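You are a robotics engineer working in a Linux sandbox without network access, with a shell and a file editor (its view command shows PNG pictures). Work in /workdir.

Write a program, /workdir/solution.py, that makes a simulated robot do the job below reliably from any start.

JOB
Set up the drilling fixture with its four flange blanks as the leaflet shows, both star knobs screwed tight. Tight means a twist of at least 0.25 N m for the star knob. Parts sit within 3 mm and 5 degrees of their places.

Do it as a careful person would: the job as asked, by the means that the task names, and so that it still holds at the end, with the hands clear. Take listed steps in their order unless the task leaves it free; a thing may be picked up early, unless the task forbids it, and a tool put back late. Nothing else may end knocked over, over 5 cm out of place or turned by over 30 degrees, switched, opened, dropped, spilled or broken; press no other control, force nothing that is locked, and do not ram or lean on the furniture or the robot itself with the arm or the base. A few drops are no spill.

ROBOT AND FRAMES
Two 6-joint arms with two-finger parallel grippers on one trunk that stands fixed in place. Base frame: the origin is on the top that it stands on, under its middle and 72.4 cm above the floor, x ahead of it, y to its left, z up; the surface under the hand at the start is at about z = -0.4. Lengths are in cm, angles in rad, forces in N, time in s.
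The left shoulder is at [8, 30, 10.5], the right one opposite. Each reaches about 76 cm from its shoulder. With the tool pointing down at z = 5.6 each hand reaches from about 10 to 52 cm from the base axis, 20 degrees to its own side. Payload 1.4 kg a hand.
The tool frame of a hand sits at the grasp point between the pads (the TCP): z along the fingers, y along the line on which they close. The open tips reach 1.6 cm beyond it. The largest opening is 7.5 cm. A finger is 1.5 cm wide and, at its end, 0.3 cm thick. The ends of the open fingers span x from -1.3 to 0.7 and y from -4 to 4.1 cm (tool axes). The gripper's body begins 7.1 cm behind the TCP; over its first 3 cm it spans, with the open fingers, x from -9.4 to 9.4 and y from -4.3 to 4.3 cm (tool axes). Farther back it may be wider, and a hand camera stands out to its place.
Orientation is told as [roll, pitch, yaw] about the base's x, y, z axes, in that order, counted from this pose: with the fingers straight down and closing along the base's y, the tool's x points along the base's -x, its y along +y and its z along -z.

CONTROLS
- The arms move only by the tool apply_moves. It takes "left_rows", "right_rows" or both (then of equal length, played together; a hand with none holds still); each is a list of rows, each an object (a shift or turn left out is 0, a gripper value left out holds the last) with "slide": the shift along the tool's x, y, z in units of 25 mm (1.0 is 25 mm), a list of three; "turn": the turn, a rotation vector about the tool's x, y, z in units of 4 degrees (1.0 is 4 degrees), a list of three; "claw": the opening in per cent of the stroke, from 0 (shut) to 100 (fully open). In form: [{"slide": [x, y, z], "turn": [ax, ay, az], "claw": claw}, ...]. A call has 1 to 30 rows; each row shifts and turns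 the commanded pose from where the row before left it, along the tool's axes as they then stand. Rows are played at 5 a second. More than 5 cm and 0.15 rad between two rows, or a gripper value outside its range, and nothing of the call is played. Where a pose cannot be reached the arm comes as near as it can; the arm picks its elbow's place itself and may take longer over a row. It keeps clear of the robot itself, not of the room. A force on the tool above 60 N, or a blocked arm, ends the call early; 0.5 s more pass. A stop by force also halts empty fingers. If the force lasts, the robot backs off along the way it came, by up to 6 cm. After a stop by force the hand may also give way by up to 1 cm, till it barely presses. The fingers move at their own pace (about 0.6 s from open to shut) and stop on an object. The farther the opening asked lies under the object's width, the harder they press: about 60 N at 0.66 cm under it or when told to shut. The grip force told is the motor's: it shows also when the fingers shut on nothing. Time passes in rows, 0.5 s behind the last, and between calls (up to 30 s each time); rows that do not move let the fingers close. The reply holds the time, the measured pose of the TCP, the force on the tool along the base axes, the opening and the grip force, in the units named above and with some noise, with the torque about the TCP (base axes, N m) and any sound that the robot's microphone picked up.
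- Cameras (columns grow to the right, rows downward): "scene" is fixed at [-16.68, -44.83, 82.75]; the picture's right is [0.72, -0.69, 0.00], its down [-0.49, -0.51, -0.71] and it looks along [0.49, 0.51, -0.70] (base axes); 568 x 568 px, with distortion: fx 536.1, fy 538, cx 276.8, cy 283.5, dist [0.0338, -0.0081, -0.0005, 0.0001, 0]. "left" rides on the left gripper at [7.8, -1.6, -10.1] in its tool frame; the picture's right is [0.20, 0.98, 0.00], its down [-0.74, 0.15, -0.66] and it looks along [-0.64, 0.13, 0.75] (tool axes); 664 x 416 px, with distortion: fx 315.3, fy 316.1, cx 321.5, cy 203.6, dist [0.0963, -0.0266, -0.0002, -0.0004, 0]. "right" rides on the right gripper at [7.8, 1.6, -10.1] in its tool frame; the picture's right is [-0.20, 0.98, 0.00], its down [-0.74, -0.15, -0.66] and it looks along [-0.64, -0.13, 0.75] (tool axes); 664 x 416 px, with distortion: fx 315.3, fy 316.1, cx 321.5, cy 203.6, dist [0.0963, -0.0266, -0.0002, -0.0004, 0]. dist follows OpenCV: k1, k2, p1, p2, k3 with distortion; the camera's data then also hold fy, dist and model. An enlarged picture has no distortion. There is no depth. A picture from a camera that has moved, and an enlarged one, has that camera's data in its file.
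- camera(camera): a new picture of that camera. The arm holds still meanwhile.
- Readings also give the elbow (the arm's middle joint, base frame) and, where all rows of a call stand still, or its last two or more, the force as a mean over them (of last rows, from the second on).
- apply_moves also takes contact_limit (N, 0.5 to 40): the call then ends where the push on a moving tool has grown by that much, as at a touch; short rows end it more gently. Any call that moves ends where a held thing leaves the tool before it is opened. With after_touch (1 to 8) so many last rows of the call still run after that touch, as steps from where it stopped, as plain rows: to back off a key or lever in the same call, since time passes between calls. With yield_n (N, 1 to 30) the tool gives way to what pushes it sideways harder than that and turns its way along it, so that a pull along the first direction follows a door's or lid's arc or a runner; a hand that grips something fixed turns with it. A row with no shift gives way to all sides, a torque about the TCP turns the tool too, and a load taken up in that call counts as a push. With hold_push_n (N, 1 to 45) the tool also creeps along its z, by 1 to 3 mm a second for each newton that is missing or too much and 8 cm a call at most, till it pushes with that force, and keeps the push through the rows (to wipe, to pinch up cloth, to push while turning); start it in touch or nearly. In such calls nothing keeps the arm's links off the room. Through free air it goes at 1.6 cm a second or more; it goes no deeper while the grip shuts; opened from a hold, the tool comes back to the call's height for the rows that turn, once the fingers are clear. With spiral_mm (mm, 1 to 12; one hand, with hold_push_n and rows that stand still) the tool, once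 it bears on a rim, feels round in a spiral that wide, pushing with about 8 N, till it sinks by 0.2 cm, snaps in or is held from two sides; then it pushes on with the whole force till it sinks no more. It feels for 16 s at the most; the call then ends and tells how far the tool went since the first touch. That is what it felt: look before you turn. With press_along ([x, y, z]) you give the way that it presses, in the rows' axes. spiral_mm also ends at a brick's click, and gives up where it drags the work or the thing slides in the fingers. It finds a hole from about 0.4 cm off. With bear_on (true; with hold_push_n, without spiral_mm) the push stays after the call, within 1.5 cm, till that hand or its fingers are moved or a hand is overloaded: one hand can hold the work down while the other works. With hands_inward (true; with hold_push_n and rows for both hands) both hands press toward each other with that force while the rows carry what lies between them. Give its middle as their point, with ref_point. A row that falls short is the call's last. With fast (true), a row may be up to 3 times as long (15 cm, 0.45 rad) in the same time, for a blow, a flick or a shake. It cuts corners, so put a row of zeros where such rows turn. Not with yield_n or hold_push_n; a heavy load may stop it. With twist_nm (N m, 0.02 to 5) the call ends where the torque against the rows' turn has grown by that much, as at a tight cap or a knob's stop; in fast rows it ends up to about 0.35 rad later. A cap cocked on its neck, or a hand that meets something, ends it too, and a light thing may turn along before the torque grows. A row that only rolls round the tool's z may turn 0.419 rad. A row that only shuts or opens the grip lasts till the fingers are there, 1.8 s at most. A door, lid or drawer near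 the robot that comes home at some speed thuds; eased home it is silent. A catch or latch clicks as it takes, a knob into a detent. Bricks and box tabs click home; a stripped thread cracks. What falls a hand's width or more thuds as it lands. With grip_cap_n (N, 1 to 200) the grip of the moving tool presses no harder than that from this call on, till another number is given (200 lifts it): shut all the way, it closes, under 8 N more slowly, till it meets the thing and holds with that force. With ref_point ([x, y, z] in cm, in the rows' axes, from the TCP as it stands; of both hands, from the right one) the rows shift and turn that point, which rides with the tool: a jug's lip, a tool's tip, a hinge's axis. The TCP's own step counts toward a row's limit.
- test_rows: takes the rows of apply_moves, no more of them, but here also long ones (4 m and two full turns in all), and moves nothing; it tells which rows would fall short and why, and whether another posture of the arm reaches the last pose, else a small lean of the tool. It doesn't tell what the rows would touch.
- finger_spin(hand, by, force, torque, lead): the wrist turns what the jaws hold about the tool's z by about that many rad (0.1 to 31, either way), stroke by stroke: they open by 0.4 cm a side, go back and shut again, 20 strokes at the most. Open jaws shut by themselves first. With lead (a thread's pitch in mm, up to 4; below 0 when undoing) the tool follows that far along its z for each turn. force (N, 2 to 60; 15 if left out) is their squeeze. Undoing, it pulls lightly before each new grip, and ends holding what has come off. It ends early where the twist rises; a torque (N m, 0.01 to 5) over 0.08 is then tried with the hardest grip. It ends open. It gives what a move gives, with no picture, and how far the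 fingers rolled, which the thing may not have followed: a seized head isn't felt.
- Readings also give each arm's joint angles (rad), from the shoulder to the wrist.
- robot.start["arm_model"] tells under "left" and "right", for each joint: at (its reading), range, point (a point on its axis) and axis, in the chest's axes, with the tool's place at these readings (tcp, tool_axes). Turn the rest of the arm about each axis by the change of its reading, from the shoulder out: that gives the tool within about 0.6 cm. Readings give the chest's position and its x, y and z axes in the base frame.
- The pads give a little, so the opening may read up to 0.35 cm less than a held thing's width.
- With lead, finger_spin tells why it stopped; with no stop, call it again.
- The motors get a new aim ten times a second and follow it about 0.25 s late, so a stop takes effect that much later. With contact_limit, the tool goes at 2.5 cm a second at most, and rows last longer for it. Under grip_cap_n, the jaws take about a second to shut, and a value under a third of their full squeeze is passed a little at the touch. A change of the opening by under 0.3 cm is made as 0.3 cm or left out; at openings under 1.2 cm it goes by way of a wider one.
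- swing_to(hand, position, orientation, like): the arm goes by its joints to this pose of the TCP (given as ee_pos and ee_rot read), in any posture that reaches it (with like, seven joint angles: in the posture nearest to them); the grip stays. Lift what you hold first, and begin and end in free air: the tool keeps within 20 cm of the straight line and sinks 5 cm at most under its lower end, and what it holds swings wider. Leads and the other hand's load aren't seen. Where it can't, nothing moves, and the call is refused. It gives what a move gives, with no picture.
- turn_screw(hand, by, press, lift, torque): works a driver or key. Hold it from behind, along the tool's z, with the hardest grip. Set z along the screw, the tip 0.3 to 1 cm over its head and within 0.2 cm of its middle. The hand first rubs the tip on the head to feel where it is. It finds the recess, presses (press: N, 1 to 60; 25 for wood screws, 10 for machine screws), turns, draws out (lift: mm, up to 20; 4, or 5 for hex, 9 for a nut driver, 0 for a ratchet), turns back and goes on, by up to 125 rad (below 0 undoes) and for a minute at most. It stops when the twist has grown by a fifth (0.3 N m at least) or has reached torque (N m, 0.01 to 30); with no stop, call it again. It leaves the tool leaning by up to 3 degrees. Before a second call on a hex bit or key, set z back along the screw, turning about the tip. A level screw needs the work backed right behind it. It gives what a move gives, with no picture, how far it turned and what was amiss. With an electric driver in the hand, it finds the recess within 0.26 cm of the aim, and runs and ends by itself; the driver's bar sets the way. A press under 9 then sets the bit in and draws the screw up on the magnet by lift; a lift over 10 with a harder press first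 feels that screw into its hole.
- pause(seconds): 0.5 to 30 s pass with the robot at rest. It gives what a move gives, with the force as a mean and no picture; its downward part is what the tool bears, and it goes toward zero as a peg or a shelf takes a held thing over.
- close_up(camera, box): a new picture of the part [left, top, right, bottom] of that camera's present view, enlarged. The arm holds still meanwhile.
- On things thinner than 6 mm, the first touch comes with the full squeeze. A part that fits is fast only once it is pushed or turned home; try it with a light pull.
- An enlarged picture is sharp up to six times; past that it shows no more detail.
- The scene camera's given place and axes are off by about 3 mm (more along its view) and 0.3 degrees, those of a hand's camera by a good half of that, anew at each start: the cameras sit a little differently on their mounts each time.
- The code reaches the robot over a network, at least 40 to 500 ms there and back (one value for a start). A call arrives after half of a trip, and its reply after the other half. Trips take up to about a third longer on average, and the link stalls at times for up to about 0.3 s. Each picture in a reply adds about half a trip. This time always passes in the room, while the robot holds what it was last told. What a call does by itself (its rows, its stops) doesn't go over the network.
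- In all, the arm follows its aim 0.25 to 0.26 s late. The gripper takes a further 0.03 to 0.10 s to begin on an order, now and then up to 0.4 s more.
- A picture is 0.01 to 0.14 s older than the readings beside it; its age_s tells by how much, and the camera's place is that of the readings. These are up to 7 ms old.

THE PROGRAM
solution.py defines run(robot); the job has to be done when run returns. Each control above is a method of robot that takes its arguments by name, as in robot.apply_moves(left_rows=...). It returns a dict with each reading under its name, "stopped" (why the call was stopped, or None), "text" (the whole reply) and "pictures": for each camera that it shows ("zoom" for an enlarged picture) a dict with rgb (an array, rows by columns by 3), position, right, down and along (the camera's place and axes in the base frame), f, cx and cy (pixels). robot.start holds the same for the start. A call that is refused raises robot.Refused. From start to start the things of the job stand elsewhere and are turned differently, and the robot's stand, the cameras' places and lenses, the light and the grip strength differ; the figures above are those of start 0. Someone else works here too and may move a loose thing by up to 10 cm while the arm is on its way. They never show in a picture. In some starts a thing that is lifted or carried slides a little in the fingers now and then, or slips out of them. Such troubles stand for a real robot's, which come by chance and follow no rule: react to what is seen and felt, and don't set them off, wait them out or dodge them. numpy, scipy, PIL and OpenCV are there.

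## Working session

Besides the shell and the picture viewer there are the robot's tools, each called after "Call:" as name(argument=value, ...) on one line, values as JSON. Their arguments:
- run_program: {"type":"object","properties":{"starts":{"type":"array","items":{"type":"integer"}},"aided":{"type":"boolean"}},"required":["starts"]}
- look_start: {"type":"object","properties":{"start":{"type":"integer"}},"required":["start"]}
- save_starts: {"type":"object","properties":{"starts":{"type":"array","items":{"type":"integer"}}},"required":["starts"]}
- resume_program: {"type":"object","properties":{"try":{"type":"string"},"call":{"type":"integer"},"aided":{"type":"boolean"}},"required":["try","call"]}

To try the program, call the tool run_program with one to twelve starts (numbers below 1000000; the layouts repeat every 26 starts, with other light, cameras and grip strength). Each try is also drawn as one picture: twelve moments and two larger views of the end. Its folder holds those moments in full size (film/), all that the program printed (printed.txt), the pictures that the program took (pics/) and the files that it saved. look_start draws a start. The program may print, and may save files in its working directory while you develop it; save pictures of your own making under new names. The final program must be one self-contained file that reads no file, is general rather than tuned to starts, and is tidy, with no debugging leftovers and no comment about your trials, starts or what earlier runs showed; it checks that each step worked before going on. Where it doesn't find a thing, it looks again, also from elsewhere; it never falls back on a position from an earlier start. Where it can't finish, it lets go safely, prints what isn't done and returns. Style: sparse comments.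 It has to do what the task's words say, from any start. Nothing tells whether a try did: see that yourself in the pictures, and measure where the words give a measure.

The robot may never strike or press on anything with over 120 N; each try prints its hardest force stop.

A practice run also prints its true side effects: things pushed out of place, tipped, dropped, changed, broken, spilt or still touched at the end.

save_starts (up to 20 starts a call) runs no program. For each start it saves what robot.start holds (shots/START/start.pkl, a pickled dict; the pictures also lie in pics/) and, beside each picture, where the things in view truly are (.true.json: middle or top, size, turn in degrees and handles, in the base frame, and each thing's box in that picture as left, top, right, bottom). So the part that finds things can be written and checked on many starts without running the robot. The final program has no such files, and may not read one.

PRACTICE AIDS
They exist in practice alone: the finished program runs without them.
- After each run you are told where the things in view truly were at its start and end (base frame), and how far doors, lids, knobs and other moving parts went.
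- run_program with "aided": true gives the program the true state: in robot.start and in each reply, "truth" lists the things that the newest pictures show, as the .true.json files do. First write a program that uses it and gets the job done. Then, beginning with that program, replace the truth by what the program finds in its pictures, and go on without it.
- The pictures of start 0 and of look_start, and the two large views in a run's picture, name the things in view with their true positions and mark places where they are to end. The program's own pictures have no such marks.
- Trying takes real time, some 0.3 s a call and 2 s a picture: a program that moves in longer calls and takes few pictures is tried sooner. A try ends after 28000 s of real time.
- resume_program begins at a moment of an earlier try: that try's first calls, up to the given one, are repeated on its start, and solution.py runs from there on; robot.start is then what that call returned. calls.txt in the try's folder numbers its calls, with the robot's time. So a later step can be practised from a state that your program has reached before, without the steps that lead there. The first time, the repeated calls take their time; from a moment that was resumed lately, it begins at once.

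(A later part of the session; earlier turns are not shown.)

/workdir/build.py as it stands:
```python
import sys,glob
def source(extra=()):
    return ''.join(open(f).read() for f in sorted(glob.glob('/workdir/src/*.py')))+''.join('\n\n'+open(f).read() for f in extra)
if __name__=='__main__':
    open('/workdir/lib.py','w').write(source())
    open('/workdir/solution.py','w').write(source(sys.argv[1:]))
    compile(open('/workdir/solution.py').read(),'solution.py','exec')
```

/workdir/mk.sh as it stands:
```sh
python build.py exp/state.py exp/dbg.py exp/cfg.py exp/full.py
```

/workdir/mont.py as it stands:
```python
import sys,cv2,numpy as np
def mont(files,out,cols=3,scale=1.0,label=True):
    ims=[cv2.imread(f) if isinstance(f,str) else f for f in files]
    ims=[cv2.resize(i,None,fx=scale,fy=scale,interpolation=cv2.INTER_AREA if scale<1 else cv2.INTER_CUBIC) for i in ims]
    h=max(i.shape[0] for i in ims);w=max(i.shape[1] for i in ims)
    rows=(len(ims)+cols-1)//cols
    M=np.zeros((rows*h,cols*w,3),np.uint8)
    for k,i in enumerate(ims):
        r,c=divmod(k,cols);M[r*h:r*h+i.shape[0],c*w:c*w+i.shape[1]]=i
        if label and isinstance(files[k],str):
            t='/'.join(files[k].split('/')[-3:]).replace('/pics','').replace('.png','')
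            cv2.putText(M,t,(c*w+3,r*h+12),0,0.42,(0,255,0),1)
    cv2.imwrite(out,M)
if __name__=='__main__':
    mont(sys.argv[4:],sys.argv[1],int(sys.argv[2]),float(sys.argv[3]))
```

```bash
cd /workdir && grep -n '"""' solution.py | cut -c1-200 | head -220; cat ov.py
```

```text
1:"""Sets up the drilling fixture as its leaflet shows. Lengths are in cm, angles in rad."""
42:    """Rotation matrices about the coordinate axis 0, 1 or 2 for any array of angles."""
53:    """The smallest rotation that takes direction a to direction b."""
88:    """Shift and turn that lead from pose A to pose B, in A's axes."""
104:    """One arm, with joints counted as base yaw, three pitches, wrist swing and wrist roll."""
124:        """Frames of the upper arm, the forearm, the wrist and the tool."""
140:        """A point on each joint's axis, and the axis."""
160:        """Joint angles for tool poses, and how far they stay from their limits (below 0: out of reach)."""
202:    """Corners of convex pieces that cover the fingers and the gripper's body."""
221:    """Spheres (x, y, z, radius) carried along by any array of poses."""
227:    """A box with three half sides, or a cylinder with a radius and a half height."""
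252:    """For each set of spheres, its least distance from the blocks."""
289:    """A body of revolution. The profile holds (radius, height) and, at a sharp rim, a third value."""
354:    """An outline drawn up from one height to another, with round holes (x, y, radius) through it."""
394:    """Lines that show from every side."""
419:        """Which points cannot be seen from the eye; both are given in the solid's own frame."""
430:        """Points on the edges that show from the eye, and the edges' directions."""
507:    """A picture without distortion. 'free' marks the pixels that the robot does not cover."""
534:        """Marks what the points span in the picture as covered."""
544:        """The part round a point as an upright camera aimed at it would see it, at scale pixels a cm."""
560:        """Lightness, redness and yellowness on a logarithmic scale."""
564:        """Squared edge strength as a vector at twice the edge normal's angle, in units of the grain."""
577:        """Like slopes, but with all clear edges equally strong and spread by blur pixels."""
588:    """The edges of a solid that the view shows: their points, pixels and normals."""
605:    """Along each normal: the offsets of the edges that cross it, and their clearness from 0 to 1."""
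617:    """'score' is the share of the edges that are there, 'weakest' the same for the worst direction."""
627:    """Finds the values x that lay the edges of scene(x) on those in its pictures.
631:    """
665:    """A step did not work."""
689:    """The things as fit_edges takes them."""
704:        """The things that may hide some of this one."""
709:        """Which points lie where a part may be: within reach, off the robot and not behind the leaflet."""
726:        """Whether a sighted thing neither is a fitted part nor reaches into one."""
732:        """A copy of the view without the leaflet, the lugs and what stands on the plate."""
745:        """The wall behind the table, which runs about as the plate and the leaflet do."""
759:    """Learns where a hand truly is from where its camera is seen to be.
763:    """
787:        """The camera's pose, and how it changes with the values."""
819:        """How far the camera may be off along and about its axes."""
825:    """Finds a way by the joints that keeps clear of everything, by more the farther it is from its ends."""
857:        """Ways to try and their margins: plain ones first, then those that two growing trees offer."""
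892:    """Joints move in jerks, so a small error is left to few of them, and to those with short levers."""
902:    """Joint angles are those that the robot reads; poses are the true ones."""
946:        """Rough joint angles for any array of poses, and their distance from the limits."""
969:        """How far the links stay from the blocks, and links and hand from the rest of the robot."""
1001:        """Rows are steps from the commanded pose, which a stop or a swerve can shift; this sets it anew."""
1012:        """Commands the joints through the path; returns why the robot stopped early, if it did."""
1026:        """How far the joints trail their commands."""
1030:        """How far the joints give under the held part."""
1037:        """The commands that draw the joints along the path against their friction and load."""
1043:        """Takes the joints through free air, and learns from where they stop how far to lead them."""
1064:        """Takes the hand along straight lines through the poses."""
1075:        """Takes the hand to a pose, and trims it until it is about that near or rests on something just short of it."""
1107:        """Postures out of the way and clear of the wall, those that hide the least of the table first."""
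1124:        """Turns the arm on its base while it is folded, which keeps it off a wall that is not yet known."""
1136:        """Postures from which the hand camera looks down at the point."""
1155:        """What the hand camera would have in view in a posture."""
1161:        """A picture of all that the hand camera sees, or of the surroundings of a point."""
1175:        """Corrects the view and the calibration by the plate that it shows."""
1242:        """Blanks out the robot, or as much of it as is nearer than a point."""
1265:    """The camera's pose, turned so that the edges of the things fall on those in the picture."""
1280:    """Fits the camera's pose to the things in its picture, from further starts while the fit is poor."""
1302:    """The poses, out of a grid round the origin, in which the solid matches the picture best."""
1319:    """The pose shifted by the first three values and turned about the vertical by the fourth."""
1342:    """Seeks the plate with a hand camera, whose own pose is only roughly known as yet."""
1394:    """A part's edges in all its resting poses, seen from the south: column, row and direction of each point."""
1414:    """At half the crop's size: how clearly an edge of each direction passes each pixel."""
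1425:    """The resting poses of a part that match the middle of the crop best, with their merits."""
1446:    """The poses along the line of sight in which the solid rests on the table, a board or the fixture."""
1466:    """The pose shifted, and turned about the solid's middle, along the base's axes."""
1472:    """Lower quartile, median and upper quartile of the thing's tones; lightness counts from its surroundings."""
1496:    """Fits a part's pose to the picture; 'score' is the share of its edges that are there."""
1514:    """Tells apart the two ways up of a pin by its edges, and of a clamp by its dark pegs on the blue bar."""
1530:    """The part that the picture shows near the point, if any."""
1556:    """Places on the table where edges of many directions meet."""
1574:    """Whether the point lies before or behind the thing."""
1581:    """A copy of the view without the edges of the fixture and its fitted parts."""
1597:    """Places all over the fixture at which a part may have come to rest."""
1609:    """The parts that the picture shows near the points, besides the known ones."""
1628:    """Where the lines of sight of two sightings pass each other, and how closely."""
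1637:    """Gathers sightings from all cameras and keeps the likeliest ones as the room's loose parts."""
1695:        """Marks the surroundings of a point as not yet seen."""
1721:        """Searches enlarged scene pictures of what is not yet seen."""
1735:        """Takes a hand camera to where it sees most of what is not yet seen."""
1750:        """Looks on until all parts of these kinds are found."""
1765:    """Takes in the plate's pose, if there is one, and looks for the leaflet; both tell where the wall is."""
1774:    """Takes the arms to one resting posture after another, until the scene camera shows the fixture."""
1793:    """Finds the furniture, calibrates both arms on the plate and takes stock of the parts."""
1846:    """The ways to hold a part: its poses in the tool's frame, the widths to be spanned and the prices.
1849:    """
1867:    """A pose in which a part lies or is to lie; the hand comes down on it from 'rise' above.
1870:    """
1882:        """The poses that are as good as this one by the part's symmetry."""
1891:    """The steepest direction in which open fingers can leave what lies between them."""
1896:    """For each set of spheres, a price for how near it comes to the blocks."""
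1911:    """The hand with a margin that grows away from the fingertips."""
1918:    """For each tool pose, the price of coming straight down onto it."""
1942:    """For each way to hold the part, the least price of the site and the tool pose that has it."""
1958:    """Finds the cheapest ways to carry parts between sites in the room as it is now."""
1979:        """Poses on the bare table between the arms' bases and the furniture."""
1994:        """The move to a place on the table from which the part is easier to fit."""
2016:    """A part's place on the fixture. It slides there by 'depth' from where it engages, the last 'slack' by itself."""
2034:    """The part's pose, freed of a tilt that is only the fit's scatter."""
2060:    """Looks at a loose part from close by and brings its pose up to date."""
2091:    """Takes the open hand to above the part; returns whether the move still suits what it sees there."""
2150:    """Finds out how the part sits between the fingers; returns how far it has slid."""
2184:    """Carries the held part to above a site; returns the tool's pose for setting it down there."""
2214:    """Shift and turn, in the base's axes, from the held part to a pose above its seat."""
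2226:    """Sets the joints so that lowering the shoulder alone takes the part into its seat's mouth."""
2251:    """Brings the held part into the mouth of its seat, feeling along the way in which the camera is least sure."""
2271:    """Slides the engaged part down, rocking it where it sticks."""
2298:    """What the hand camera shows of a part on the fixture."""
2338:    """The hold and the stroke, of one to four lobes, that suit the arm best for turning the knob."""
2351:    """Screws down a knob that sits on its stud, stroke by stroke."""
2361:        """Looks how high the knob is and how its lobes stand, and puts the open fingers round it."""
2394:        """Gives the knob some turns; returns whether it has begun to bear."""
2406:        """The torque on the hand about the stud, the joints' friction included."""
2410:        """Turns on in small steps; returns the twist that the knob bears beyond what the empty hand feels."""
2465:    """The best move toward filling the seats: straight there, by way of the table, or of a part that is in the way."""
2503:    """After a mishap: looks for a part that the hand has lost, or lays down one that it still has."""
2516:    """Fits parts to the seats of one step, and strikes those off that are done."""
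2550:    """Lays down what the hand still holds and takes the arm out of the way."""
# ov.py dir first last [pattern]: montage of the overlays
import sys,glob,cv2,os
from mont import mont
F=[f for f in sorted(glob.glob(f'runs/{sys.argv[1]}/ov/*{sys.argv[4] if len(sys.argv)>4 else ""}.jpg')) if int(sys.argv[2])<=int(os.path.basename(f)[:4])<=int(sys.argv[3])]
I=[cv2.imread(f) for f in F];I=[cv2.resize(i,None,fx=240/i.shape[0],fy=240/i.shape[0],interpolation=cv2.INTER_AREA) for i in I]
import numpy as np
rows=[[]]
for i in I:
    if sum(j.shape[1] for j in rows[-1])+i.shape[1]>1700: rows.append([])
    rows[-1].append(i)
W=max(sum(j.shape[1] for j in r) for r in rows)
cv2.imwrite('/tmp/a.png',np.vstack([np.hstack(r+[np.zeros((240,W-sum(j.shape[1] for j in r),3),np.uint8)]) for r in rows]))
```

```bash
cd /workdir && sed -n 1000,1105p solution.py; sed -n 2500,2560p solution.py; cat runs/045_start302/printed.txt; ls runs/045_start302/pics | grep -c png; ls runs/045_start306/pics | grep -c png
```

```text
    def regain_track(self):
        """Rows are steps from the commanded pose, which a stop or a swerve can shift; this sets it anew."""
        q = np.clip(self.q + self.sag(self.q) - [0, 0.03, 0, 0, 0, 0], self.true.low + 0.02, self.true.high - 0.02)
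        tool = self.nominal.tool(q)
        angles = Rotation.from_matrix(tool[:3, :3] @ TOOL_DOWN).as_euler('xyz')
        with contextlib.suppress(Trouble):
            if not self.rig.call('swing_to', hand=self.name, position=tool[:3, 3].tolist(), orientation=angles.tolist(),
                                 like=self.nominal.to_reading(q))['stopped']:
                self.command, self.tracked = q, True
                self.lead += np.clip(self.lead.mean(0), -0.3, 0.3) - self.lead.mean(0)

    def play(self, path, opening=None, still=3, **options):
        """Commands the joints through the path; returns why the robot stopped early, if it did."""
        rows = self.rows_to([*path] + [path[-1]] * still)
        if opening is not None:
            rows[0][0]['claw'] = float(np.clip(100 * opening / self.STROKE, 0, 100))
        for first in range(0, len(rows), 30):
            batch, ends = zip(*rows[first:first + 30])
            reply = self.rig.call('apply_moves', **{self.name + '_rows': list(batch)}, **options)
            if reply['stopped']:
                return reply['stopped']
            if 'out of reach' not in reply['text']:
                self.command = ends[-1]
        return None

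    def friction(self, q):
        """How far the joints trail their commands."""
        return self.FRICTION + self.LOAD_FRICTION * abs(self.nominal.weight_torques(q))

    def sag(self, q):
        """How far the joints give under the held part."""
        if not self.held:
            return np.zeros(6)
        levers = self.nominal.jacobian(q, apply(self.nominal.tool(q), self.held.centre()))[2]
        return WEIGHTS[self.held.kind] * levers / self.STIFFNESS

    def led(self, path):
        """The commands that draw the joints along the path against their friction and load."""
        way = np.clip(np.diff(np.vstack([self.q, path]), axis=0) / 0.001, -1, 1)
        leads = (self.lead.mean(0) + way * (self.lead[1] - self.lead[0]) / 2) * [self.friction(q) for q in path]
        return np.clip(path + leads + [self.sag(q) for q in path], self.true.low + 0.002, self.true.high - 0.002)

    def move(self, path, opening=None):
        """Takes the joints through free air, and learns from where they stop how far to lead them."""
        start, last = self.q, np.diff(np.vstack([self.q, path]), axis=0)[-1]
        stopped = self.play(self.led(np.array(path)), opening)
        off = difference(*self.nominal.tool([self.q, path[-1]]))
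        if stopped or norm(off[:3]) > 2.5 or norm(off[3:]) > 0.1 or abs(self.q - path[-1]).max() > 0.2:
            self.tracked = False
            raise Trouble('the %s arm fell short (%s)' % (self.name, stopped))
        misses = np.clip((path[-1] - self.q) / self.friction(self.q), -0.6, 0.6)
        for j in np.flatnonzero(abs(last) > 0.001):
            self.lead[int(last[j] > 0), j] += misses[j] * (0.35 if abs(self.q[j] - start[j]) > 0.0015 else 0.7)
        self.lead = np.clip(self.lead, [[-2.4], [0.1]], [[-0.1], [2.4]])

    def line(self, poses, step):
        path = []
        for a, b in zip([self.pose(), *poses], poses):
            d = difference(a, b)
            count = int(max(norm(d[:3]) / step, norm(d[3:]) / 0.12)) + 1
            path += [self.joints_for(blend(a, b, (k + 1) / count)) for k in range(count)]

    def glide(self, poses, step=1.0, free=True):
        """Takes the hand along straight lines through the poses."""
        path = self.line(poses, step)
        if free:
            self.move(path)
        elif stopped := self.play(self.led(path)):
            raise Trouble('the %s hand was held up (%s)' % (self.name, stopped))

    def rise_to(self, height):
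        self.glide([shifted(self.pose(), max(height - self.pose()[2, 3], 0) * EZ)], free=False)

    def settle(self, pose, allowed):
        """Takes the hand to a pose, and trims it until it is about that near or rests on something just short of it."""
        gaps, lead = [0], self.lead.copy()
        self.glide([pose], 0.4)
        for attempt in range(9):
            now, scale = self.pose(), np.repeat([allowed, 0.04], 3) * (1 + (attempt / 5) ** 2)
            off = np.r_[pose[:3, 3] - now[:3, 3], rotvec(pose[:3, :3] @ now[:3, :3].T)] / scale
            if norm(off) < 1.2:
                return
            gaps.append(norm(pose[:3, 3] - now[:3, 3]))
            if min(gaps[-2:]) > 1.0 or attempt > 3 and np.ptp(gaps[-5:]) < 0.25 * gaps[-1]:
                break
            self.move([self.q + fewest_joints(self.jacobian(now[:3, 3]) / scale[:, None], off, (
                [3], [4], [3, 4], [1], [1, 3], [1, 4], [1, 3, 4], [0, 1, 3, 4, 5], range(6)))])
        self.lead = lead
        if norm(difference(self.pose(), pose)[:3]) > 0.55:
            raise Trouble('the %s hand does not get there' % self.name)

    def grip(self, opening, **options):
        self.play(self.led([self.q]), opening, **options)

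    def travel(self, goal, opening=None):
        self.parked = False
        if not self.tracked:
            self.regain_track()
        shape = self.shape() if opening is None else np.vstack([self.shape(), hand_beads(opening)])
        path = Router(self, goal, shape).waypoints()
        before = np.vstack([self.q, path])[-2]
        easing = goal + (before - goal) * min(0.5, 0.03 / max(abs(before - goal).max(), 1e-6))
        self.bias = np.zeros(6)
        self.move(np.vstack([path[:-1], easing, goal]), opening)



def recover(survey, arm):
    """After a mishap: looks for a part that the hand has lost, or lays down one that it still has."""
    if arm.holds_on():
        lay_aside(survey, arm)
    elif arm.held:
        kind, arm.held, pose = arm.held.kind, None, arm.pose()
        survey.doubt(pose[:3, 3], 11)
        arm.rise_to(max(arm.room.level + 7.5, pose[2, 3] + 0.5))
        arm.travel(arm.q, arm.STROKE)
        survey.note(arm.look())
        survey.complete([kind], 5)


def fill(survey, seats):
    """Fits parts to the seats of one step, and strikes those off that are done."""
    rig, vain_searches = survey.rig, 0
    for _ in range(4 * len(seats) + 24):
        try:
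            for arm in rig.arms:
                recover(survey, arm)
            for seat, thing in itertools.product(list(seats), rig.room.loose):
                if seat.holds(thing) and seat in seats:
                    rig.room.fitted.append(Thing(seat.kind, seat.pose))
                    survey.forget(thing)
                    seats.remove(seat)
            if not seats:
                return
            if not any(thing.kind == seats[0].kind and thing.weight > survey.SURE for thing in rig.room.loose):
                vain_searches += not survey.complete([seats[0].kind])
            if vain_searches > 8:
                break
            move = next_move(survey, seats)
            move.arm.failures.append(move.tool)
            if approach(survey, move):
                pick(survey, move)
                if move.target in seats:
                    fit(survey, move.arm, move.target)
                    seats.remove(move.target)
                else:
                    put_down(survey, move.arm, move.target)
            move.arm.failures.pop()
        except Trouble as trouble:
            print('Trying again:', trouble)
    if seats:
        raise Trouble('a %s could not be fitted' % seats[0].kind)


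def stand_clear(survey, arm):
    """Lays down what the hand still holds and takes the arm out of the way."""
    for _ in range(3):
        with contextlib.suppress(Trouble):
            if arm.holds_on():
                lay_aside(survey, arm)
            if not arm.parked:
                arm.park()


def run(robot):
    rig, survey, tight = Rig(robot), None, 0
Trying again: the left hand was held up (stopped in row 7 (left hand): the held thing left the tool; the commanded pose is now the measured one)
Trying again: the left arm fell short (None)
Trying again: the left arm fell short (None)
Trying again: the left hand was held up (stopped in row 7 (left hand): the held thing left the tool; the commanded pose is now the measured one)
Trying again: the left hand was held up (stopped in row 6 (left hand): the held thing left the tool; the commanded pose is now the measured one)
Trying again: the left arm fell short (stopped in row 6 (left hand): the held thing left the tool; the commanded pose is now the measured one)
A star knob is tight at 0.52 N m.
A star knob is tight at 0.53 N m.
339
350
```

```bash
cd /workdir && grep -n -B6 -A8 "swing_to" runs/045_start302/calls.txt | sed -n 1,200p | cut -d: -f2- | sed 's/^[0-9]*-//' | tr '\n' '|' | fold -w 2000; echo; sed -n '/^class Rig/,/^# ---/p' solution.py; sed -n 975,1000p solution.py
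```

```text
1 0.1 s close_up|2 1.6 s close_up|3 1.8 s close_up|4 1.9 s close_up|5 2.8 s swing_to|6 5.8 s apply_moves|7 8.5 s apply_moves|8 11.1 s apply_moves|9 11.9 s swing_to|10 14.2 s apply_moves|11 17.0 s apply_moves|12 18.6 s apply_moves|13 18.6 s close_up|14 20.5 s close_up|15 20.6 s close_up|16 22.6 s apply_moves|17 24.4 s apply_moves|-|82 215.3 s apply_moves|83 217.3 s apply_moves|84 217.3 s close_up|85 220.2 s apply_moves|86 220.3 s close_up|87 220.4 s close_up|88 221.3 s swing_to|89 222.7 s apply_moves|90 222.7 s close_up|91 222.8 s close_up|92 224.3 s apply_moves|93 224.3 s close_up|94 225.8 s apply_moves|95 225.8 s close_up|96 227.3 s apply_moves|-|114 248.6 s close_up|115 250.4 s apply_moves|116 251.8 s apply_moves|117 253.2 s apply_moves|118 256.1 s apply_moves|119 257.4 s apply_moves|120 258.2 s swing_to|121 259.8 s apply_moves|122 259.8 s close_up|123 265.8 s apply_moves|124 265.9 s close_up|125 267.9 s apply_moves|126 268.0 s close_up|127 269.6 s apply_moves|128 271.0 s apply_moves|129 273.0 s apply_moves|130 273.0 s close_up|131 277.9 s apply_moves|132 278.0 s close_up|133 278.1 s close_up|134 279.0 s swing_to|135 280.6 s apply_moves|136 280.6 s close_up|137 280.8 s close_up|138 282.2 s apply_moves|139 282.2 s close_up|140 283.7 s apply_moves|141 283.8 s close_up|142 286.4 s apply_moves|-|168 331.8 s apply_moves|169 333.2 s apply_moves|170 335.1 s apply_moves|171 335.2 s close_up|172 352.5 s apply_moves|173 353.6 s apply_moves|174 354.4 s swing_to|175 358.2 s apply_moves|176 358.3 s close_up|177 360.3 s apply_moves|178 360.4 s close_up|179 362.2 s apply_moves|180 363.6 s apply_moves|181 365.6 s apply_moves|182 365.7 s close_up|-|198 401.7 s apply_moves|199 403.7 s apply_moves|200 403.8 s close_up|201 409.9 s apply_moves|202 409.9 s close_up|203 410.1 s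 close_up|204 411.0 s swing_to|205 412.5 s apply_moves|206 412.6 s close_up|207 412.7 s close_up|208 414.1 s apply_moves|209 414.2 s close_up|210 416.5 s apply_moves|211 418.9 s apply_moves|212 418.9 s close_up|-|
239 462.9 s apply_moves|240 464.9 s apply_moves|241 465.0 s close_up|242 470.4 s apply_moves|243 470.4 s close_up|244 470.7 s close_up|245 471.6 s swing_to|246 473.1 s apply_moves|247 473.2 s close_up|248 473.3 s close_up|249 474.7 s apply_moves|250 474.8 s close_up|251 476.8 s apply_moves|252 479.2 s apply_moves|253 479.3 s close_up|-|264 493.6 s apply_moves|265 495.7 s apply_moves|266 495.8 s close_up|267 500.4 s apply_moves|268 500.5 s close_up|269 500.6 s close_up|270 501.5 s swing_to|271 502.9 s apply_moves|272 502.9 s close_up|273 503.1 s close_up|274 504.5 s apply_moves|275 504.6 s close_up|276 507.1 s apply_moves|277 509.4 s apply_moves|278 509.5 s close_up|-|289 521.3 s apply_moves|290 523.2 s apply_moves|291 523.3 s close_up|292 526.2 s apply_moves|293 526.3 s close_up|294 526.4 s close_up|295 527.3 s swing_to|296 528.7 s apply_moves|297 528.7 s close_up|298 528.9 s close_up|299 530.3 s apply_moves|300 530.4 s close_up|301 531.8 s apply_moves|302 531.9 s close_up|303 533.3 s apply_moves|-|323 556.5 s apply_moves|324 558.5 s apply_moves|325 558.5 s close_up|326 561.4 s apply_moves|327 561.5 s close_up|328 561.6 s close_up|329 562.5 s swing_to|330 564.0 s apply_moves|331 564.1 s close_up|332 564.3 s close_up|333 565.7 s apply_moves|334 565.8 s close_up|335 568.2 s apply_moves|336 572.2 s apply_moves|337 574.0 s apply_moves|-|342 578.7 s close_up|343 578.9 s close_up|344 590.0 s apply_moves|345 590.0 s close_up|346 590.9 s apply_moves|347 591.6 s apply_moves|348 602.2 s swing_to|349 603.2 s apply_moves|350 613.3 s swing_to|351 615.5 s apply_moves|352 615.5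 s close_up|353 617.5 s apply_moves|354 617.6 s close_up|355 619.4 s apply_moves|356 620.8 s apply_moves|357 622.8 s apply_moves|358 622.8 s close_up|-|371 647.8 s apply_moves|372 649.7 s apply_moves|373 649.8 s close_up|374 653.4 s apply_moves|375 653.5 s close_up|376 653.6 s close_up|377 654.5 s swing_to|378 655.9 s apply_moves|379 655.9 s close_up|380 656.1 s close_up|381 657.5 s apply_moves|382 657.6 s c
lose_up|383 659.8 s apply_moves|384 663.8 s apply_moves|385 668.8 s apply_moves|-|400 693.9 s apply_moves|401 695.9 s apply_moves|402 695.9 s close_up|403 698.8 s apply_moves|404 698.9 s close_up|405 699.0 s close_up|
class Rig:
    def __init__(self, robot):
        self.robot, self.room, self.random = robot, Room(), np.random.default_rng(0)
        self.scene = blank_view(robot.start['pictures']['scene'])
        self.arms = [Arm(self, 'left'), Arm(self, 'right')]
        self.arms[0].other, self.arms[1].other = self.arms[::-1]

    def call(self, control, **arguments):
        try:
            reply = getattr(self.robot, control)(**arguments)
        except self.robot.Refused as refusal:
            raise Trouble('%s was refused: %s' % (control, refusal))
        for arm in self.arms:
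            if arm.name + '_ee_pos' in reply:
                arm.read(reply)
            if reply.get('stopped') or arm.name + ' hand out of reach' in reply.get('text', ''):
                arm.command, arm.tracked = arm.q, False
        return reply

    def picture(self, camera, pose, point=None, radius=0):
        whole = self.robot.start['pictures'][camera]
        size = np.array(whole['rgb'].shape[1::-1], float)
        box = np.r_[0, 0, size]
        if point is not None:
            local = apply(inverse(pose), point)
            half = np.minimum(max(whole['f'] * radius / max(local[2], 1), size[0] / 12), size / 2)
            middle = np.clip([whole['cx'], whole['cy']] + whole['f'] * local[:2] / max(local[2], 1), half, size - half)
            box = np.r_[np.ceil(middle - half), np.floor(middle + half)]
        zoom = self.call('close_up', camera=camera, box=box.tolist())['pictures']['zoom']
        return View(zoom['rgb'], zoom['f'], (zoom['cx'], zoom['cy']), pose)

    def mask_robot(self, view, arms, before=None):
        """Blanks out the robot, or as much of it as is nearer than a point."""
        spheres = np.vstack([self.room.pole()] + [arm.spheres(arm.q) for arm in arms])
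        if before is not None:
            spheres = spheres[(spheres[:, :3] - before) @ (before - view.pose[:3, 3]) < 0]
        for centre, radius in zip(spheres[:, :3], spheres[:, 3] + 0.7):
            view.hide(centre + circle(radius, 0, 9)[0] @ turn_onto(EZ, unit(centre - view.pose[:3, 3])).T)

    def overlook(self, point=None, radius=0):
        view = self.picture('scene', self.scene.pose, point, radius)
        self.mask_robot(view, self.arms)
        return view

    def use(self, arm):
        if not arm.other.parked:
            arm.other.park()


# ---------------------------------------------------------------- finding the furniture
        own = clearance(placed(inverse(upper) @ tool, shape), UPPER_ARM) + 1.0
        outer = gap_between(np.concatenate([links, placed(tool, shape)], -2), robot) - 0.3
        upper, _, _, tool = self.nominal.links(joints)
        as_read = np.minimum(clearance(placed(inverse(upper) @ tool, shape), UPPER_ARM),
                             clearance(placed(tool, shape), ARM_BASES) - 0.8)
        return np.min([clearance(links, blocks), outer, own, as_read + 0.3], axis=0)

    def clearance(self, joints, shape, blocks, other=None):
        hand = placed(self.true.tool(joints + self.error(self.WORKING)), shape)
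        return np.minimum(clearance(hand, blocks), self.body_clearance(joints, shape, blocks, other))

    def rows_to(self, path):
        rows, last = [], self.command
        for q in path:
            tools = self.nominal.tool(np.linspace(last, q, 6))
            moves = np.array([difference(a, b) for a, b in zip(tools, tools[1:])])
            count = int(5 * max(norm(moves[:, :3], axis=1).max() / 4.6, norm(moves[:, 3:], axis=1).max() / 0.14)) + 1
            between = np.linspace(last, q, count + 1)
            tools = self.nominal.tool(between)
            for a, b, end in zip(tools, tools[1:], between[1:]):
                d = difference(a, b)
                rows.append(({'slide': (d[:3] / 2.5).tolist(), 'turn': (d[3:] / DEG / 4).tolist()}, end))
            last = q
        return rows

    def regain_track(self):
```

```bash
cd /workdir && ./mk.sh && cat exp/cfg.py lg.sh && wc -l solution.py
```

```text
ONLY={};DROPS={}
SLIPS={n:['pin','pin','ball','puck','spring','flange','flange','clamp','clamp','washer','knob'] for n in range(130,156)}
NOSCENE={182,206}
# lg.sh run first last [exclude]
awk -v a=$2 -v b=$3 '$1>=a && $1<=b' runs/$1/log.txt | grep -v -E "${4:-zzzz}" | cut -c1-${5:-150}
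2729 solution.py
```

Call:
run_program(starts=[302,306])

```text
start 302: the program ran to its end; ended at 1454 s after 858 calls; force stops 0; side effects: none; picture: runs/046_start302/film.png
truly, at the start (base frame, cm): locating pin middle [32.4, 38.9, 1.3], turned 121.0 degrees; flange blank middle [13.0, -7.7, 0.8], turned -130.0 degrees; locating pin middle [59.5, 45.5, 1.5], turned 68.0 degrees; flange blank middle [22.2, 4.3, 0.8], turned -94.0 degrees; locating pin middle [12.3, 50.3, 1.5], turned 78.0 degrees; flange blank middle [49.9, 11.6, 0.8], turned -149.0 degrees; locating pin middle [31.0, 44.4, 1.5], turned -76.0 degrees; flange blank middle [26.1, -12.8, 0.8], turned -53.0 degrees; tooling ball middle [46.7, 35.9, 2.3], turned -116.0 degrees; brass setting puck middle [24.4, 28.9, 1.6], turned -113.0 degrees; lift spring middle [13.0, 33.2, 1.3], turned 83.0 degrees; bridge clamp middle [15.5, 22.3, 0.6], turned 49.0 degrees; thick washer middle [16.9, 46.1, 0.1], turned -37.0 degrees; lift spring middle [55.3, 31.2, 1.3], turned -162.0 degrees; bridge clamp middle [9.8, 10.4, 0.6], turned -149.0 degrees; thick washer middle [25.9, 39.7, 0.1], turned -42.0 degrees
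truly, at the end (base frame, cm): locating pin middle [33.6, 28.2, 2.3], turned -172.0 degrees; flange blank middle [40.1, 12.9, 4.0], turned -117.0 degrees; flange blank middle [42.5, 26.6, 4.0], turned -21.0 degrees; flange blank middle [33.6, 28.1, 4.0], turned -120.0 degrees; locating pin middle [42.5, 26.7, 2.3], turned -94.0 degrees; flange blank middle [31.2, 14.4, 4.0], turned -5.0 degrees; tooling ball middle [32.4, 21.2, 3.1], turned 169.0 degrees; brass setting puck middle [41.3, 19.8, 2.4], turned -126.0 degrees; lift spring middle [38.0, 27.4, 3.5], turned 170.0 degrees; bridge clamp middle [38.1, 27.4, 5.4], turned -10.0 degrees; thick washer middle [35.8, 13.7, 6.8], turned -82.0 degrees; lift spring middle [35.7, 13.6, 3.5], turned 167.0 degrees; bridge clamp middle [35.7, 13.6, 5.4], turned -10.0 degrees; thick washer middle [38.1, 27.5, 6.8], turned -84.0 degrees; star knob middle [38.0, 27.4, 8.4], turned -178.0 degrees; star knob middle [35.7, 13.6, 8.4], turned 108.0 degrees
A star knob is tight at 0.52 N m.
A star knob is tight at 0.60 N m.
real 1464 calls 858 troubles 4 leant 0 blocked 0

start 306: the program ran to its end; ended at 1636 s after 828 calls; force stops 0; side effects: none; picture: runs/046_start306/film.png
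truly, at the start (base frame, cm): locating pin middle [39.3, 26.7, 1.7], turned -135.0 degrees; flange blank middle [51.9, -34.6, 1.0], turned 180.0 degrees; flange blank middle [24.2, -56.9, 1.0], turned 106.0 degrees; locating pin middle [27.6, 9.2, 1.7], turned -133.0 degrees; flange blank middle [28.6, -39.3, 1.0], turned 113.0 degrees; locating pin middle [10.1, 9.7, 1.7], turned -154.0 degrees; flange blank middle [53.0, -60.5, 1.0], turned -2.0 degrees; tooling ball middle [53.6, 7.4, 0.9], turned -84.0 degrees; brass setting puck middle [33.7, 25.9, 1.8], turned 158.0 degrees; lift spring middle [47.0, -20.3, 1.4], turned 3.0 degrees; bridge clamp middle [13.5, -48.7, 0.8], turned -64.0 degrees; thick washer middle [5.9, -11.2, 0.3], turned -70.0 degrees; lift spring middle [28.3, -4.5, 1.4], turned -176.0 degrees; bridge clamp middle [34.8, -51.0, 0.8], turned -85.0 degrees; thick washer middle [52.9, 14.1, 0.3], turned -104.0 degrees; star knob middle [14.2, -14.2, 1.1], turned 88.0 degrees
truly, at the end (base frame, cm): locating pin middle [32.7, -13.9, 2.5], turned -122.0 degrees; flange blank middle [33.4, -27.8, 4.2], turned 178.0 degrees; locating pin middle [41.7, -13.4, 2.5], turned 74.0 degrees; flange blank middle [41.7, -13.4, 4.2], turned -147.0 degrees; locating pin middle [42.4, -27.3, 2.5], turned 138.0 degrees; flange blank middle [42.4, -27.3, 4.2], turned 112.0 degrees; locating pin middle [33.4, -27.8, 2.5], turned 113.0 degrees; flange blank middle [32.7, -13.9, 4.2], turned 58.0 degrees; tooling ball middle [33.1, -20.8, 3.3], turned -99.0 degrees; brass setting puck middle [42.1, -20.4, 2.6], turned 83.0 degrees; lift spring middle [37.9, -27.7, 3.6], turned 23.0 degrees; bridge clamp middle [38.0, -27.5, 5.6], turned 3.0 degrees;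 thick washer middle [37.9, -27.7, 6.9], turned -132.0 degrees; lift spring middle [37.2, -13.6, 3.6], turned 164.0 degrees; bridge clamp middle [37.1, -13.7, 5.6], turned 3.0 degrees; thick washer middle [37.2, -13.7, 6.9], turned -135.0 degrees
A star knob is tight at 0.55 N m.
A star knob is tight at 0.55 N m.
real 1523 calls 828 troubles 1 leant 0 blocked 0
```

```bash
cd /workdir && python build.py && cmp solution.py final_045.py && echo restored; grep -n -i -E "trying|trouble|short" runs/046_start302/log.txt runs/046_start306/log.txt | cut -c1-260; diff <(cut -d' ' -f1,4 runs/045_start302/calls.txt) <(cut -d' ' -f1,4 runs/046_start302/calls.txt) | head -5
```

```text
restored
runs/046_start302/log.txt:122:168 311s PRINT Trying again: the left hand was held up (stopped in row 6 (left hand): the held thing left the tool; the commanded pose is now the measured one)
runs/046_start302/log.txt:132:181 328s PRINT Trying again: the left arm fell short (stopped in row 5 (left hand): the held thing left the tool; the commanded pose is now the measured one)
runs/046_start302/log.txt:222:314 515s TEXT left hand out of reach, approached as far as the arm can: row 10 (row 10: the arm would meet the robot's body; short by 0.7 cm and 0.017 rad)
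runs/046_start302/log.txt:225:316 516s TEXT left hand out of reach, approached as far as the arm can: row 1 (row 1: the arm would meet the robot's body; short by 1.4 cm and 0.035 rad)
runs/046_start302/log.txt:226:317 516s TEXT left hand out of reach, approached as far as the arm can: row 1 (row 1: the arm would meet the robot's body; short by 1.4 cm and 0.035 rad)
runs/046_start302/log.txt:227:317 516s PRINT Trying again: the left arm fell short (None)
runs/046_start302/log.txt:229:319 527s TEXT left hand out of reach, approached as far as the arm can: row 2 (row 2: the arm would meet the robot's body; short by 0.3 cm and 0.087 rad)
runs/046_start302/log.txt:230:319 527s PRINT Trying again: the left arm fell short (None)
runs/046_start302/log.txt:565:858 1454s PRINT real 1464 calls 858 troubles 4 leant 0 blocked 0
runs/046_start306/log.txt:199:311 564s PRINT Trying again: the spring does not go home
runs/046_start306/log.txt:511:828 1635s PRINT real 1523 calls 828 troubles 1 leant 0 blocked 0
75,76c75,76
< 75 apply_moves
< 76 apply_moves
---
> 75 close_up
```

```bash
cd /workdir && ./lg.sh 046_start302 305 330 zzzz 230; echo; ./lg.sh 046_start306 285 335 zzzz 200; sed -n 179,220p solution.py; sed -n 823,890p solution.py; sed -n 960,984p solution.py
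```

```text
305 496s     plate 0.85 119 corr -0.7 0.4 -0.7; off 0.5 -0.2 58.3 -0.2 0.7 0. ;
306 496s   held 0.44 0.49 change 0.1 -0. -0.3 0.4 -0.4 -0.2; vs plan 0.6 0. -1.2; open 1.73
308 498s     plate 0.85 104 corr 0. 0.1 0. ; off 0.8 -0.1 65.5 0.7 0.6 0. ;
309 498s   held 0.47 0.50 change -0.1 0. 0.3 -0.5 0.3 0.2; vs plan 0.5 0.1 -0.9; open 1.73
309 498s   SEATED spring 0.7 -0.1 -3.9 0.1 0.6 -0. ; F [-1.2, 0.1, 3.4]
312 503s     plate 0.86 192 corr -0.1 -0.3 0.7;
313 503s   DONE spring 0.66 0.89 -0.2 -0. 1.9 -0.3 -0.8 -0. ;
313 503s PICK spring left 12.6 32.6 1.7; lean -7 w 2.2 price 41.9 -> 24.2 -3.3 -0.2;
314 515s TEXT left hand out of reach, approached as far as the arm can: row 10 (row 10: the arm would meet the robot's body; short by 0.7 cm and 0.017 rad)
314 515s   travel left lag 0. 0. 0. 0. 0. 0.;
315 515s   spot spring 0.80 1.00 moved -0.01 0.11 0.31; tilt 1 low 0.32
316 516s TEXT left hand out of reach, approached as far as the arm can: row 1 (row 1: the arm would meet the robot's body; short by 1.4 cm and 0.035 rad)
317 516s TEXT left hand out of reach, approached as far as the arm can: row 1 (row 1: the arm would meet the robot's body; short by 1.4 cm and 0.035 rad)
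317 516s PRINT Trying again: the left arm fell short (None)
317 516s PICK spring left 12.6 32.8 2. ; lean -23 w 2.2 price 50.1 -> 25.2 -5.1 -0.2;
319 527s TEXT left hand out of reach, approached as far as the arm can: row 2 (row 2: the arm would meet the robot's body; short by 0.3 cm and 0.087 rad)
319 527s PRINT Trying again: the left arm fell short (None)
319 527s PICK spring left 12.6 32.8 2. ; lean -23 w 2.2 price 53.4 -> 24.1 -4.5 -0.2;
321 540s   travel left lag 10. 12. -18. 20. -13. -9.;
322 540s   spot spring 0.77 1.00 moved 0.11 0.09 0.01; tilt 2 low 0.32
324 542s   spot spring 0.79 1.00 moved -0.02 -0.03 0.02; tilt 2 low 0.34
325 544s   settle -0.8 0.3 -0.2 -0.1 -0.2 0.1;
328 548s   held 0.46 0.79 change -0.8 -7.3 4.6 25.8 -0.9 10.6; vs plan -2.9 -7.3 5.7; open 1.84
329 554s   travel left lag 3. 23. -22. 5. -14. 11.;
330 554s   held 0.49 0.86 change -1.4 0.2 2.4 -0.8 -1.3 -1. ; vs plan -4.2 -7.1 8.1; open 1.84

285 522s   travel right lag 6. 15. -8. -23. 16. 12.;
286 522s   spot spring 0.57 1.05 moved -0.32 -0.1 0.4 ; tilt 40 low 1.30
288 525s   spot spring 0.53 1.07 moved 0.23 0.31 -0.14; tilt 38 low 1.15
290 529s   settle 0.3 -0.7 -0.7 0.5 -0.3 -0. ;
293 533s   held 0.55 0.79 change -0.4 -0.2 3.2 0.2 0.9 0.5; vs plan -1.3 -0.2 3.8; open 1.8
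294 539s   travel right lag -3. 14. 8. -8. 21. -9.;
295 539s   held 0.47 0.68 change -0.2 -0.1 0.1 0.4 -0.2 0.7; vs plan -1.6 -0.4 3.9; open 1.8
296 539s     plate 0.78 130 corr -0.3 -1.3 0.5; off 2.4 1. -14.2 1. -0.6 -0. ;
299 543s     plate 0.87 114 corr 0.5 0.5 0.4; off 1.1 -0.5 -5. 0.4 -0.3 -0. ;
300 543s   held 0.43 0.63 change -0.2 0.1 0.4 -0. 0.2 -0.1; vs plan -1.8 -0.3 4.3; open 1.8
302 545s     plate 0.84 130 corr 0.3 0.4 0.7; off -0.2 -0.7 -4.6 0.8 0.5 0. ;
304 548s     plate 0.81 125 corr 0.5 0.6 0.2; off -0.1 -0.3 -3.7 1.5 0.2 -0. ;
305 550s   lowered 0.87 -0.7 -3.9 2.1 -0.3 -1.2 -0. ; F [-0.6, 2.8, 1.1]
306 553s   lowered 0.69 -1. -6.8 5.5 -1.8 -2.2 0. ; F [-2.1, 1.9, 1.2]
309 561s     plate 0.91 119 corr 2.2 -1.6 -1.2; off 1. -16.4 50.6 -5.1 0.4 0. ;
310 561s   held 0.60 0.71 change -0.6 0.1 0.8 -0.1 0.2 -0.2; vs plan -2.4 -0.3 5.1; open 1.8
311 564s PRINT Trying again: the spring does not go home
313 573s   travel right lag 5. 8. 12. 5. -20. 18.;
318 581s   spot spring 0.44 1.00 moved 0.18 0.86 -0.63; tilt 84 low 0.58
318 581s PICK spring right 23.1 -18.4 1.7; lean 45 w 2.2 price 10.1 -> 7. -0. 1.5;
319 584s   travel right lag 3. 12. 11. -11. -20. 18.;
320 584s   spot spring 0.56 1.00 moved 0. 0.01 -0.71; tilt 78 low -0.25
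322 587s   spot spring 0.58 1.00 moved 0.1 -0.07 -0.07; tilt 76 low -0.37
323 590s   settle -1.1 -0.2 0.2 0.2 -0.1 -0.1;
326 594s   held 0.53 0.70 change -0.5 -0.1 -0.3 0.3 -2.6 -0.9; vs plan 0.8 -0.1 -0.5; open 1.77
327 601s   travel right lag -3. 12. 5. 8. 17. -9.;
328 601s   held 0.49 0.70 change 0.3 -0.1 -0.6 0.1 0.4 -0.3; vs plan 1.1 -0.1 -1.1; open 1.77
329 601s     plate 0.83 170 corr 0.3 0.4 0.4; off 2.1 2.3 -11.1 1.5 -0.4 0. ;
332 604s     plate 0.82 170 corr -0.1 -0.3 0.2; off 0.8 0.8 -6.6 -0. 0.1 -0. ;
333 604s   held 0.43 0.69 change 0.2 0.1 -0.3 -0. 0.2 0.1; vs plan 1.4 -0.1 -1.4; open 1.77
335 607s     plate 0.84 165 corr 0.7 0.2 0.4; off -0.5 -0.6 -7.6 0.2 1.1 -0. ;
# ---------------------------------------------------------------- clearance

def beads(a, b, radius, count):
    return np.c_[np.linspace(a, b, count), np.full(count, radius)]


FINGER_SECTIONS = [(1.6, -0.7, 0.3), (0.8, -1.3, 0.42), (0, -1.9, 0.56), (-1.1, -2.8, 0.75), (-2.6, -4.3, 1.35),
                   (-4.1, -5.9, 2.0), (-5.1, -9.5, 2.4)]
FINGER = np.vstack([beads((0.6, y, z), (rear, y, z), 0, int(2.2 - rear / 1.4))
                    for z, rear, thickness in FINGER_SECTIONS for y in (0, thickness)])
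PALM = np.vstack([beads((x, -3.1, -7.4), (x, 3.1, -7.4), 1.45, 4) for x in (-0.7, -4.5, -8.4)] +
                 [beads((-4.41, 0, -11), (-4.41, 0, -17), 3.2, 3), beads((0, 0, -10.5), (5, 0, -10.5), 1.6, 3),
                  beads((7.9, -1.6, -10.6), (7.9, 1.6, -10.6), 1.85, 2)])
LINKS = [np.vstack([beads((0, 0, 0), (0, 0, 22), 4.2, 6), [0, 0, 26.4, 5.2]]),
         np.vstack([[-5, 0, 5, 5], beads((-4.5, 0, 8), (0, 0, 25.2), 3.8, 6)]),
         np.array([[0, 0, -3, 3.6], [4.5, 0, -3, 3.2], [6.5, 0, -7.4, 3.9]])]
HAND_ROUGHLY = np.array([[-4.4, 0, -14, 4], [-4.4, 0, -6.5, 7.8], [0, 0, -1.5, 5.6],
                         [2, 0, -11, 2.5], [7, 0, -10.6, 3.8]])
FINGER_RIDGES = [[(0.57, 0.26, 1.6), (0.59, 0.73, -1.11), (0.62, 1.74, -3.6)],
                 [(0.57, 0.26, 1.6), (0.57, 0, 1.6), (-0.57, 0, 1.6), (-2.32, 0, -0.6), (-4.64, 0.2, -3)]]


def finger_pieces(opening):
    """Corners of convex pieces that cover the fingers and the gripper's body."""
    sections = [(1.7, -0.62, 0.33), (-1.1, -2.9, 0.84), (-4.6, -6.5, 2.45), (-7, -9.5, 2.6)]
    corners = np.array([[(x, y + opening / 2, z) for x in (0.68, rear) for y in (-0.07, thickness)]
                        for z, rear, thickness in sections])
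    pieces = [np.vstack(pair) * [1, side, 1] for pair in zip(corners, corners[1:]) for side in (1, -1)]
    return pieces + [np.array(list(itertools.product((1, -9), (-6, 6), (-5.5, -8))))]


def carried(solid, pose):
    hull = solid.hull[::len(solid.hull) // 24 + 1]
    return placed(pose, np.c_[hull, np.zeros(len(hull))])


def hand_beads(opening):
    finger = FINGER + [0, opening / 2, 0, 0]
    return np.vstack([finger, finger * [1, -1, 1, 1], PALM])


def placed(T, spheres):

class Router:
    """Finds a way by the joints that keeps clear of everything, by more the farther it is from its ends."""
    LEVERS = np.array([22, 22, 16, 10, 8, 6])

    def __init__(self, arm, goal, shape):
        self.arm, self.shape, self.blocks = arm, shape, arm.room.blocks()
        self.ends = np.array([arm.q, goal])
        self.tips = arm.true.tool(self.ends)[:, :3, 3]
        self.allowed = arm.clearance(self.ends, shape, self.blocks, arm.other.q) - 0.1
        self.is_free = functools.lru_cache(None)(self.check)

    def check(self, a, b, margin):
        joints = np.linspace(a, b, int(abs(np.subtract(a, b)) @ self.LEVERS) + 3)[1:]
        away = np.maximum(cdist(self.arm.true.tool(joints)[:, :3, 3], self.tips) - 2, 0)
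        needed = np.minimum((self.allowed + 0.09 * margin * away).min(1), margin)
        return (self.arm.clearance(joints, self.shape, self.blocks, self.arm.other.q) >= needed).all()

    def passable(self, way, margin):
        return all(self.is_free(a, b, margin) for a, b in zip(way, way[1:]))

    def posture(self, q):
        low = np.maximum(self.arm.true.low + 0.03, [-9, -9, 0.55, -9, -9, -9])
        return tuple(np.clip(q, low, self.arm.true.high - 0.03))

    def retreats(self, q):
        true = self.arm.true
        lifted, room = true.solve(shifted(true.tool(q), np.outer([2, 5], EZ)))
        raised = [q + [0, -up, fold, 0, 0, 0] for up, fold in
                  ((0.06, 0), (0.12, 0), (0.25, 0), (0.4, 0), (0.1, -0.3), (0.45, 0.3), (0.8, 0.6))]
        tucked = [[q[0], -0.1, 1.4, 1.3, 0, q[5]], [q[0], *self.arm.FOLDED[1:]]]
        return [[tuple(q)]] + [[tuple(q), self.posture(r)] for r in [*lifted[room > 0.03], *raised, *tucked]]

    def ways(self):
        """Ways to try and their margins: plain ones first, then those that two growing trees offer."""
        trees, rng = [self.retreats(q) for q in self.ends], self.arm.rig.random
        plain = sorted((a + b[::-1] for a, b in itertools.product(*trees)),
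                       key=lambda way: abs(np.diff(way, axis=0)).max(1).sum())
        yield from ((way, margin) for margin in (2.0, 1.2) for way in plain)
        trees = [[way for way in tree if self.passable(way, 1.0)] for tree in trees]

        def closest(tree, q):
            return min(tree, key=lambda way: abs(np.subtract(way[-1], q)) @ self.LEVERS)

        for tree in trees * 300:
            aim = rng.uniform([min(self.ends[:, 0]) - 0.4, -0.6, 0.9, 0.2, -0.8, -1.9],
                              [max(self.ends[:, 0]) + 0.4, 0.9, 2.4, 1.5, 0.8, 1.9])
            aim[2] -= aim[1]
            if rng.random() < 0.4:
                aim[0] = tree[0][0][0] + rng.normal(0, 0.3)
            way = closest(tree, aim)
            node = self.posture(way[-1] + (aim - way[-1]) * rng.uniform(0.2, 0.9) ** 2)
            if self.is_free(way[-1], node, 1.0):
                tree.append(way + [node])
                yield closest(trees[0], node) + closest(trees[1], node)[::-1], 1.0
        yield from ((way, 0.5) for way in plain)

    def waypoints(self):
        for way, margin in self.ways():
            if self.passable(way, margin):
                path = [way[0]]
                for node, after in zip(way[1:], way[2:]):
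                    if not self.is_free(path[-1], after, margin):
                        path.append(node)
                return np.array(path[1:] + [way[-1]])
        raise Trouble('no free way for the %s arm' % self.arm.name)


    def shape(self):
        load = [carried(self.held.solid, self.held.pose)] if self.held else []
        return np.vstack([hand_beads(self.opening), *load])

    def spheres(self, q):
        links = self.true.links(q + self.error(self.WORKING))
        return np.concatenate([placed(T, shape) for T, shape in zip(links, LINKS + [HAND_ROUGHLY])], -2)

    def body_clearance(self, joints, shape, blocks, other=None):
        """How far the links stay from the blocks, and links and hand from the rest of the robot."""
        upper, fore, wrist, tool = self.true.links(joints + self.error(self.WORKING))
        links = np.concatenate([placed(upper, LINKS[0][-1:]), placed(fore, LINKS[1]), placed(wrist, LINKS[2])], -2)
        neighbour = self.other.spheres(self.other.rest if other is None else other)
        neighbour[len(LINKS[0]) - 1, 3] += self.ELBOW_ROOM
        robot = np.vstack([self.room.pole(), neighbour])
        own = clearance(placed(inverse(upper) @ tool, shape), UPPER_ARM) + 1.0
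        outer = gap_between(np.concatenate([links, placed(tool, shape)], -2), robot) - 0.3
        upper, _, _, tool = self.nominal.links(joints)
        as_read = np.minimum(clearance(placed(inverse(upper) @ tool, shape), UPPER_ARM),
                             clearance(placed(tool, shape), ARM_BASES) - 0.8)
        return np.min([clearance(links, blocks), outer, own, as_read + 0.3], axis=0)

    def clearance(self, joints, shape, blocks, other=None):
        hand = placed(self.true.tool(joints + self.error(self.WORKING)), shape)
        return np.minimum(clearance(hand, blocks), self.body_clearance(joints, shape, blocks, other))
```

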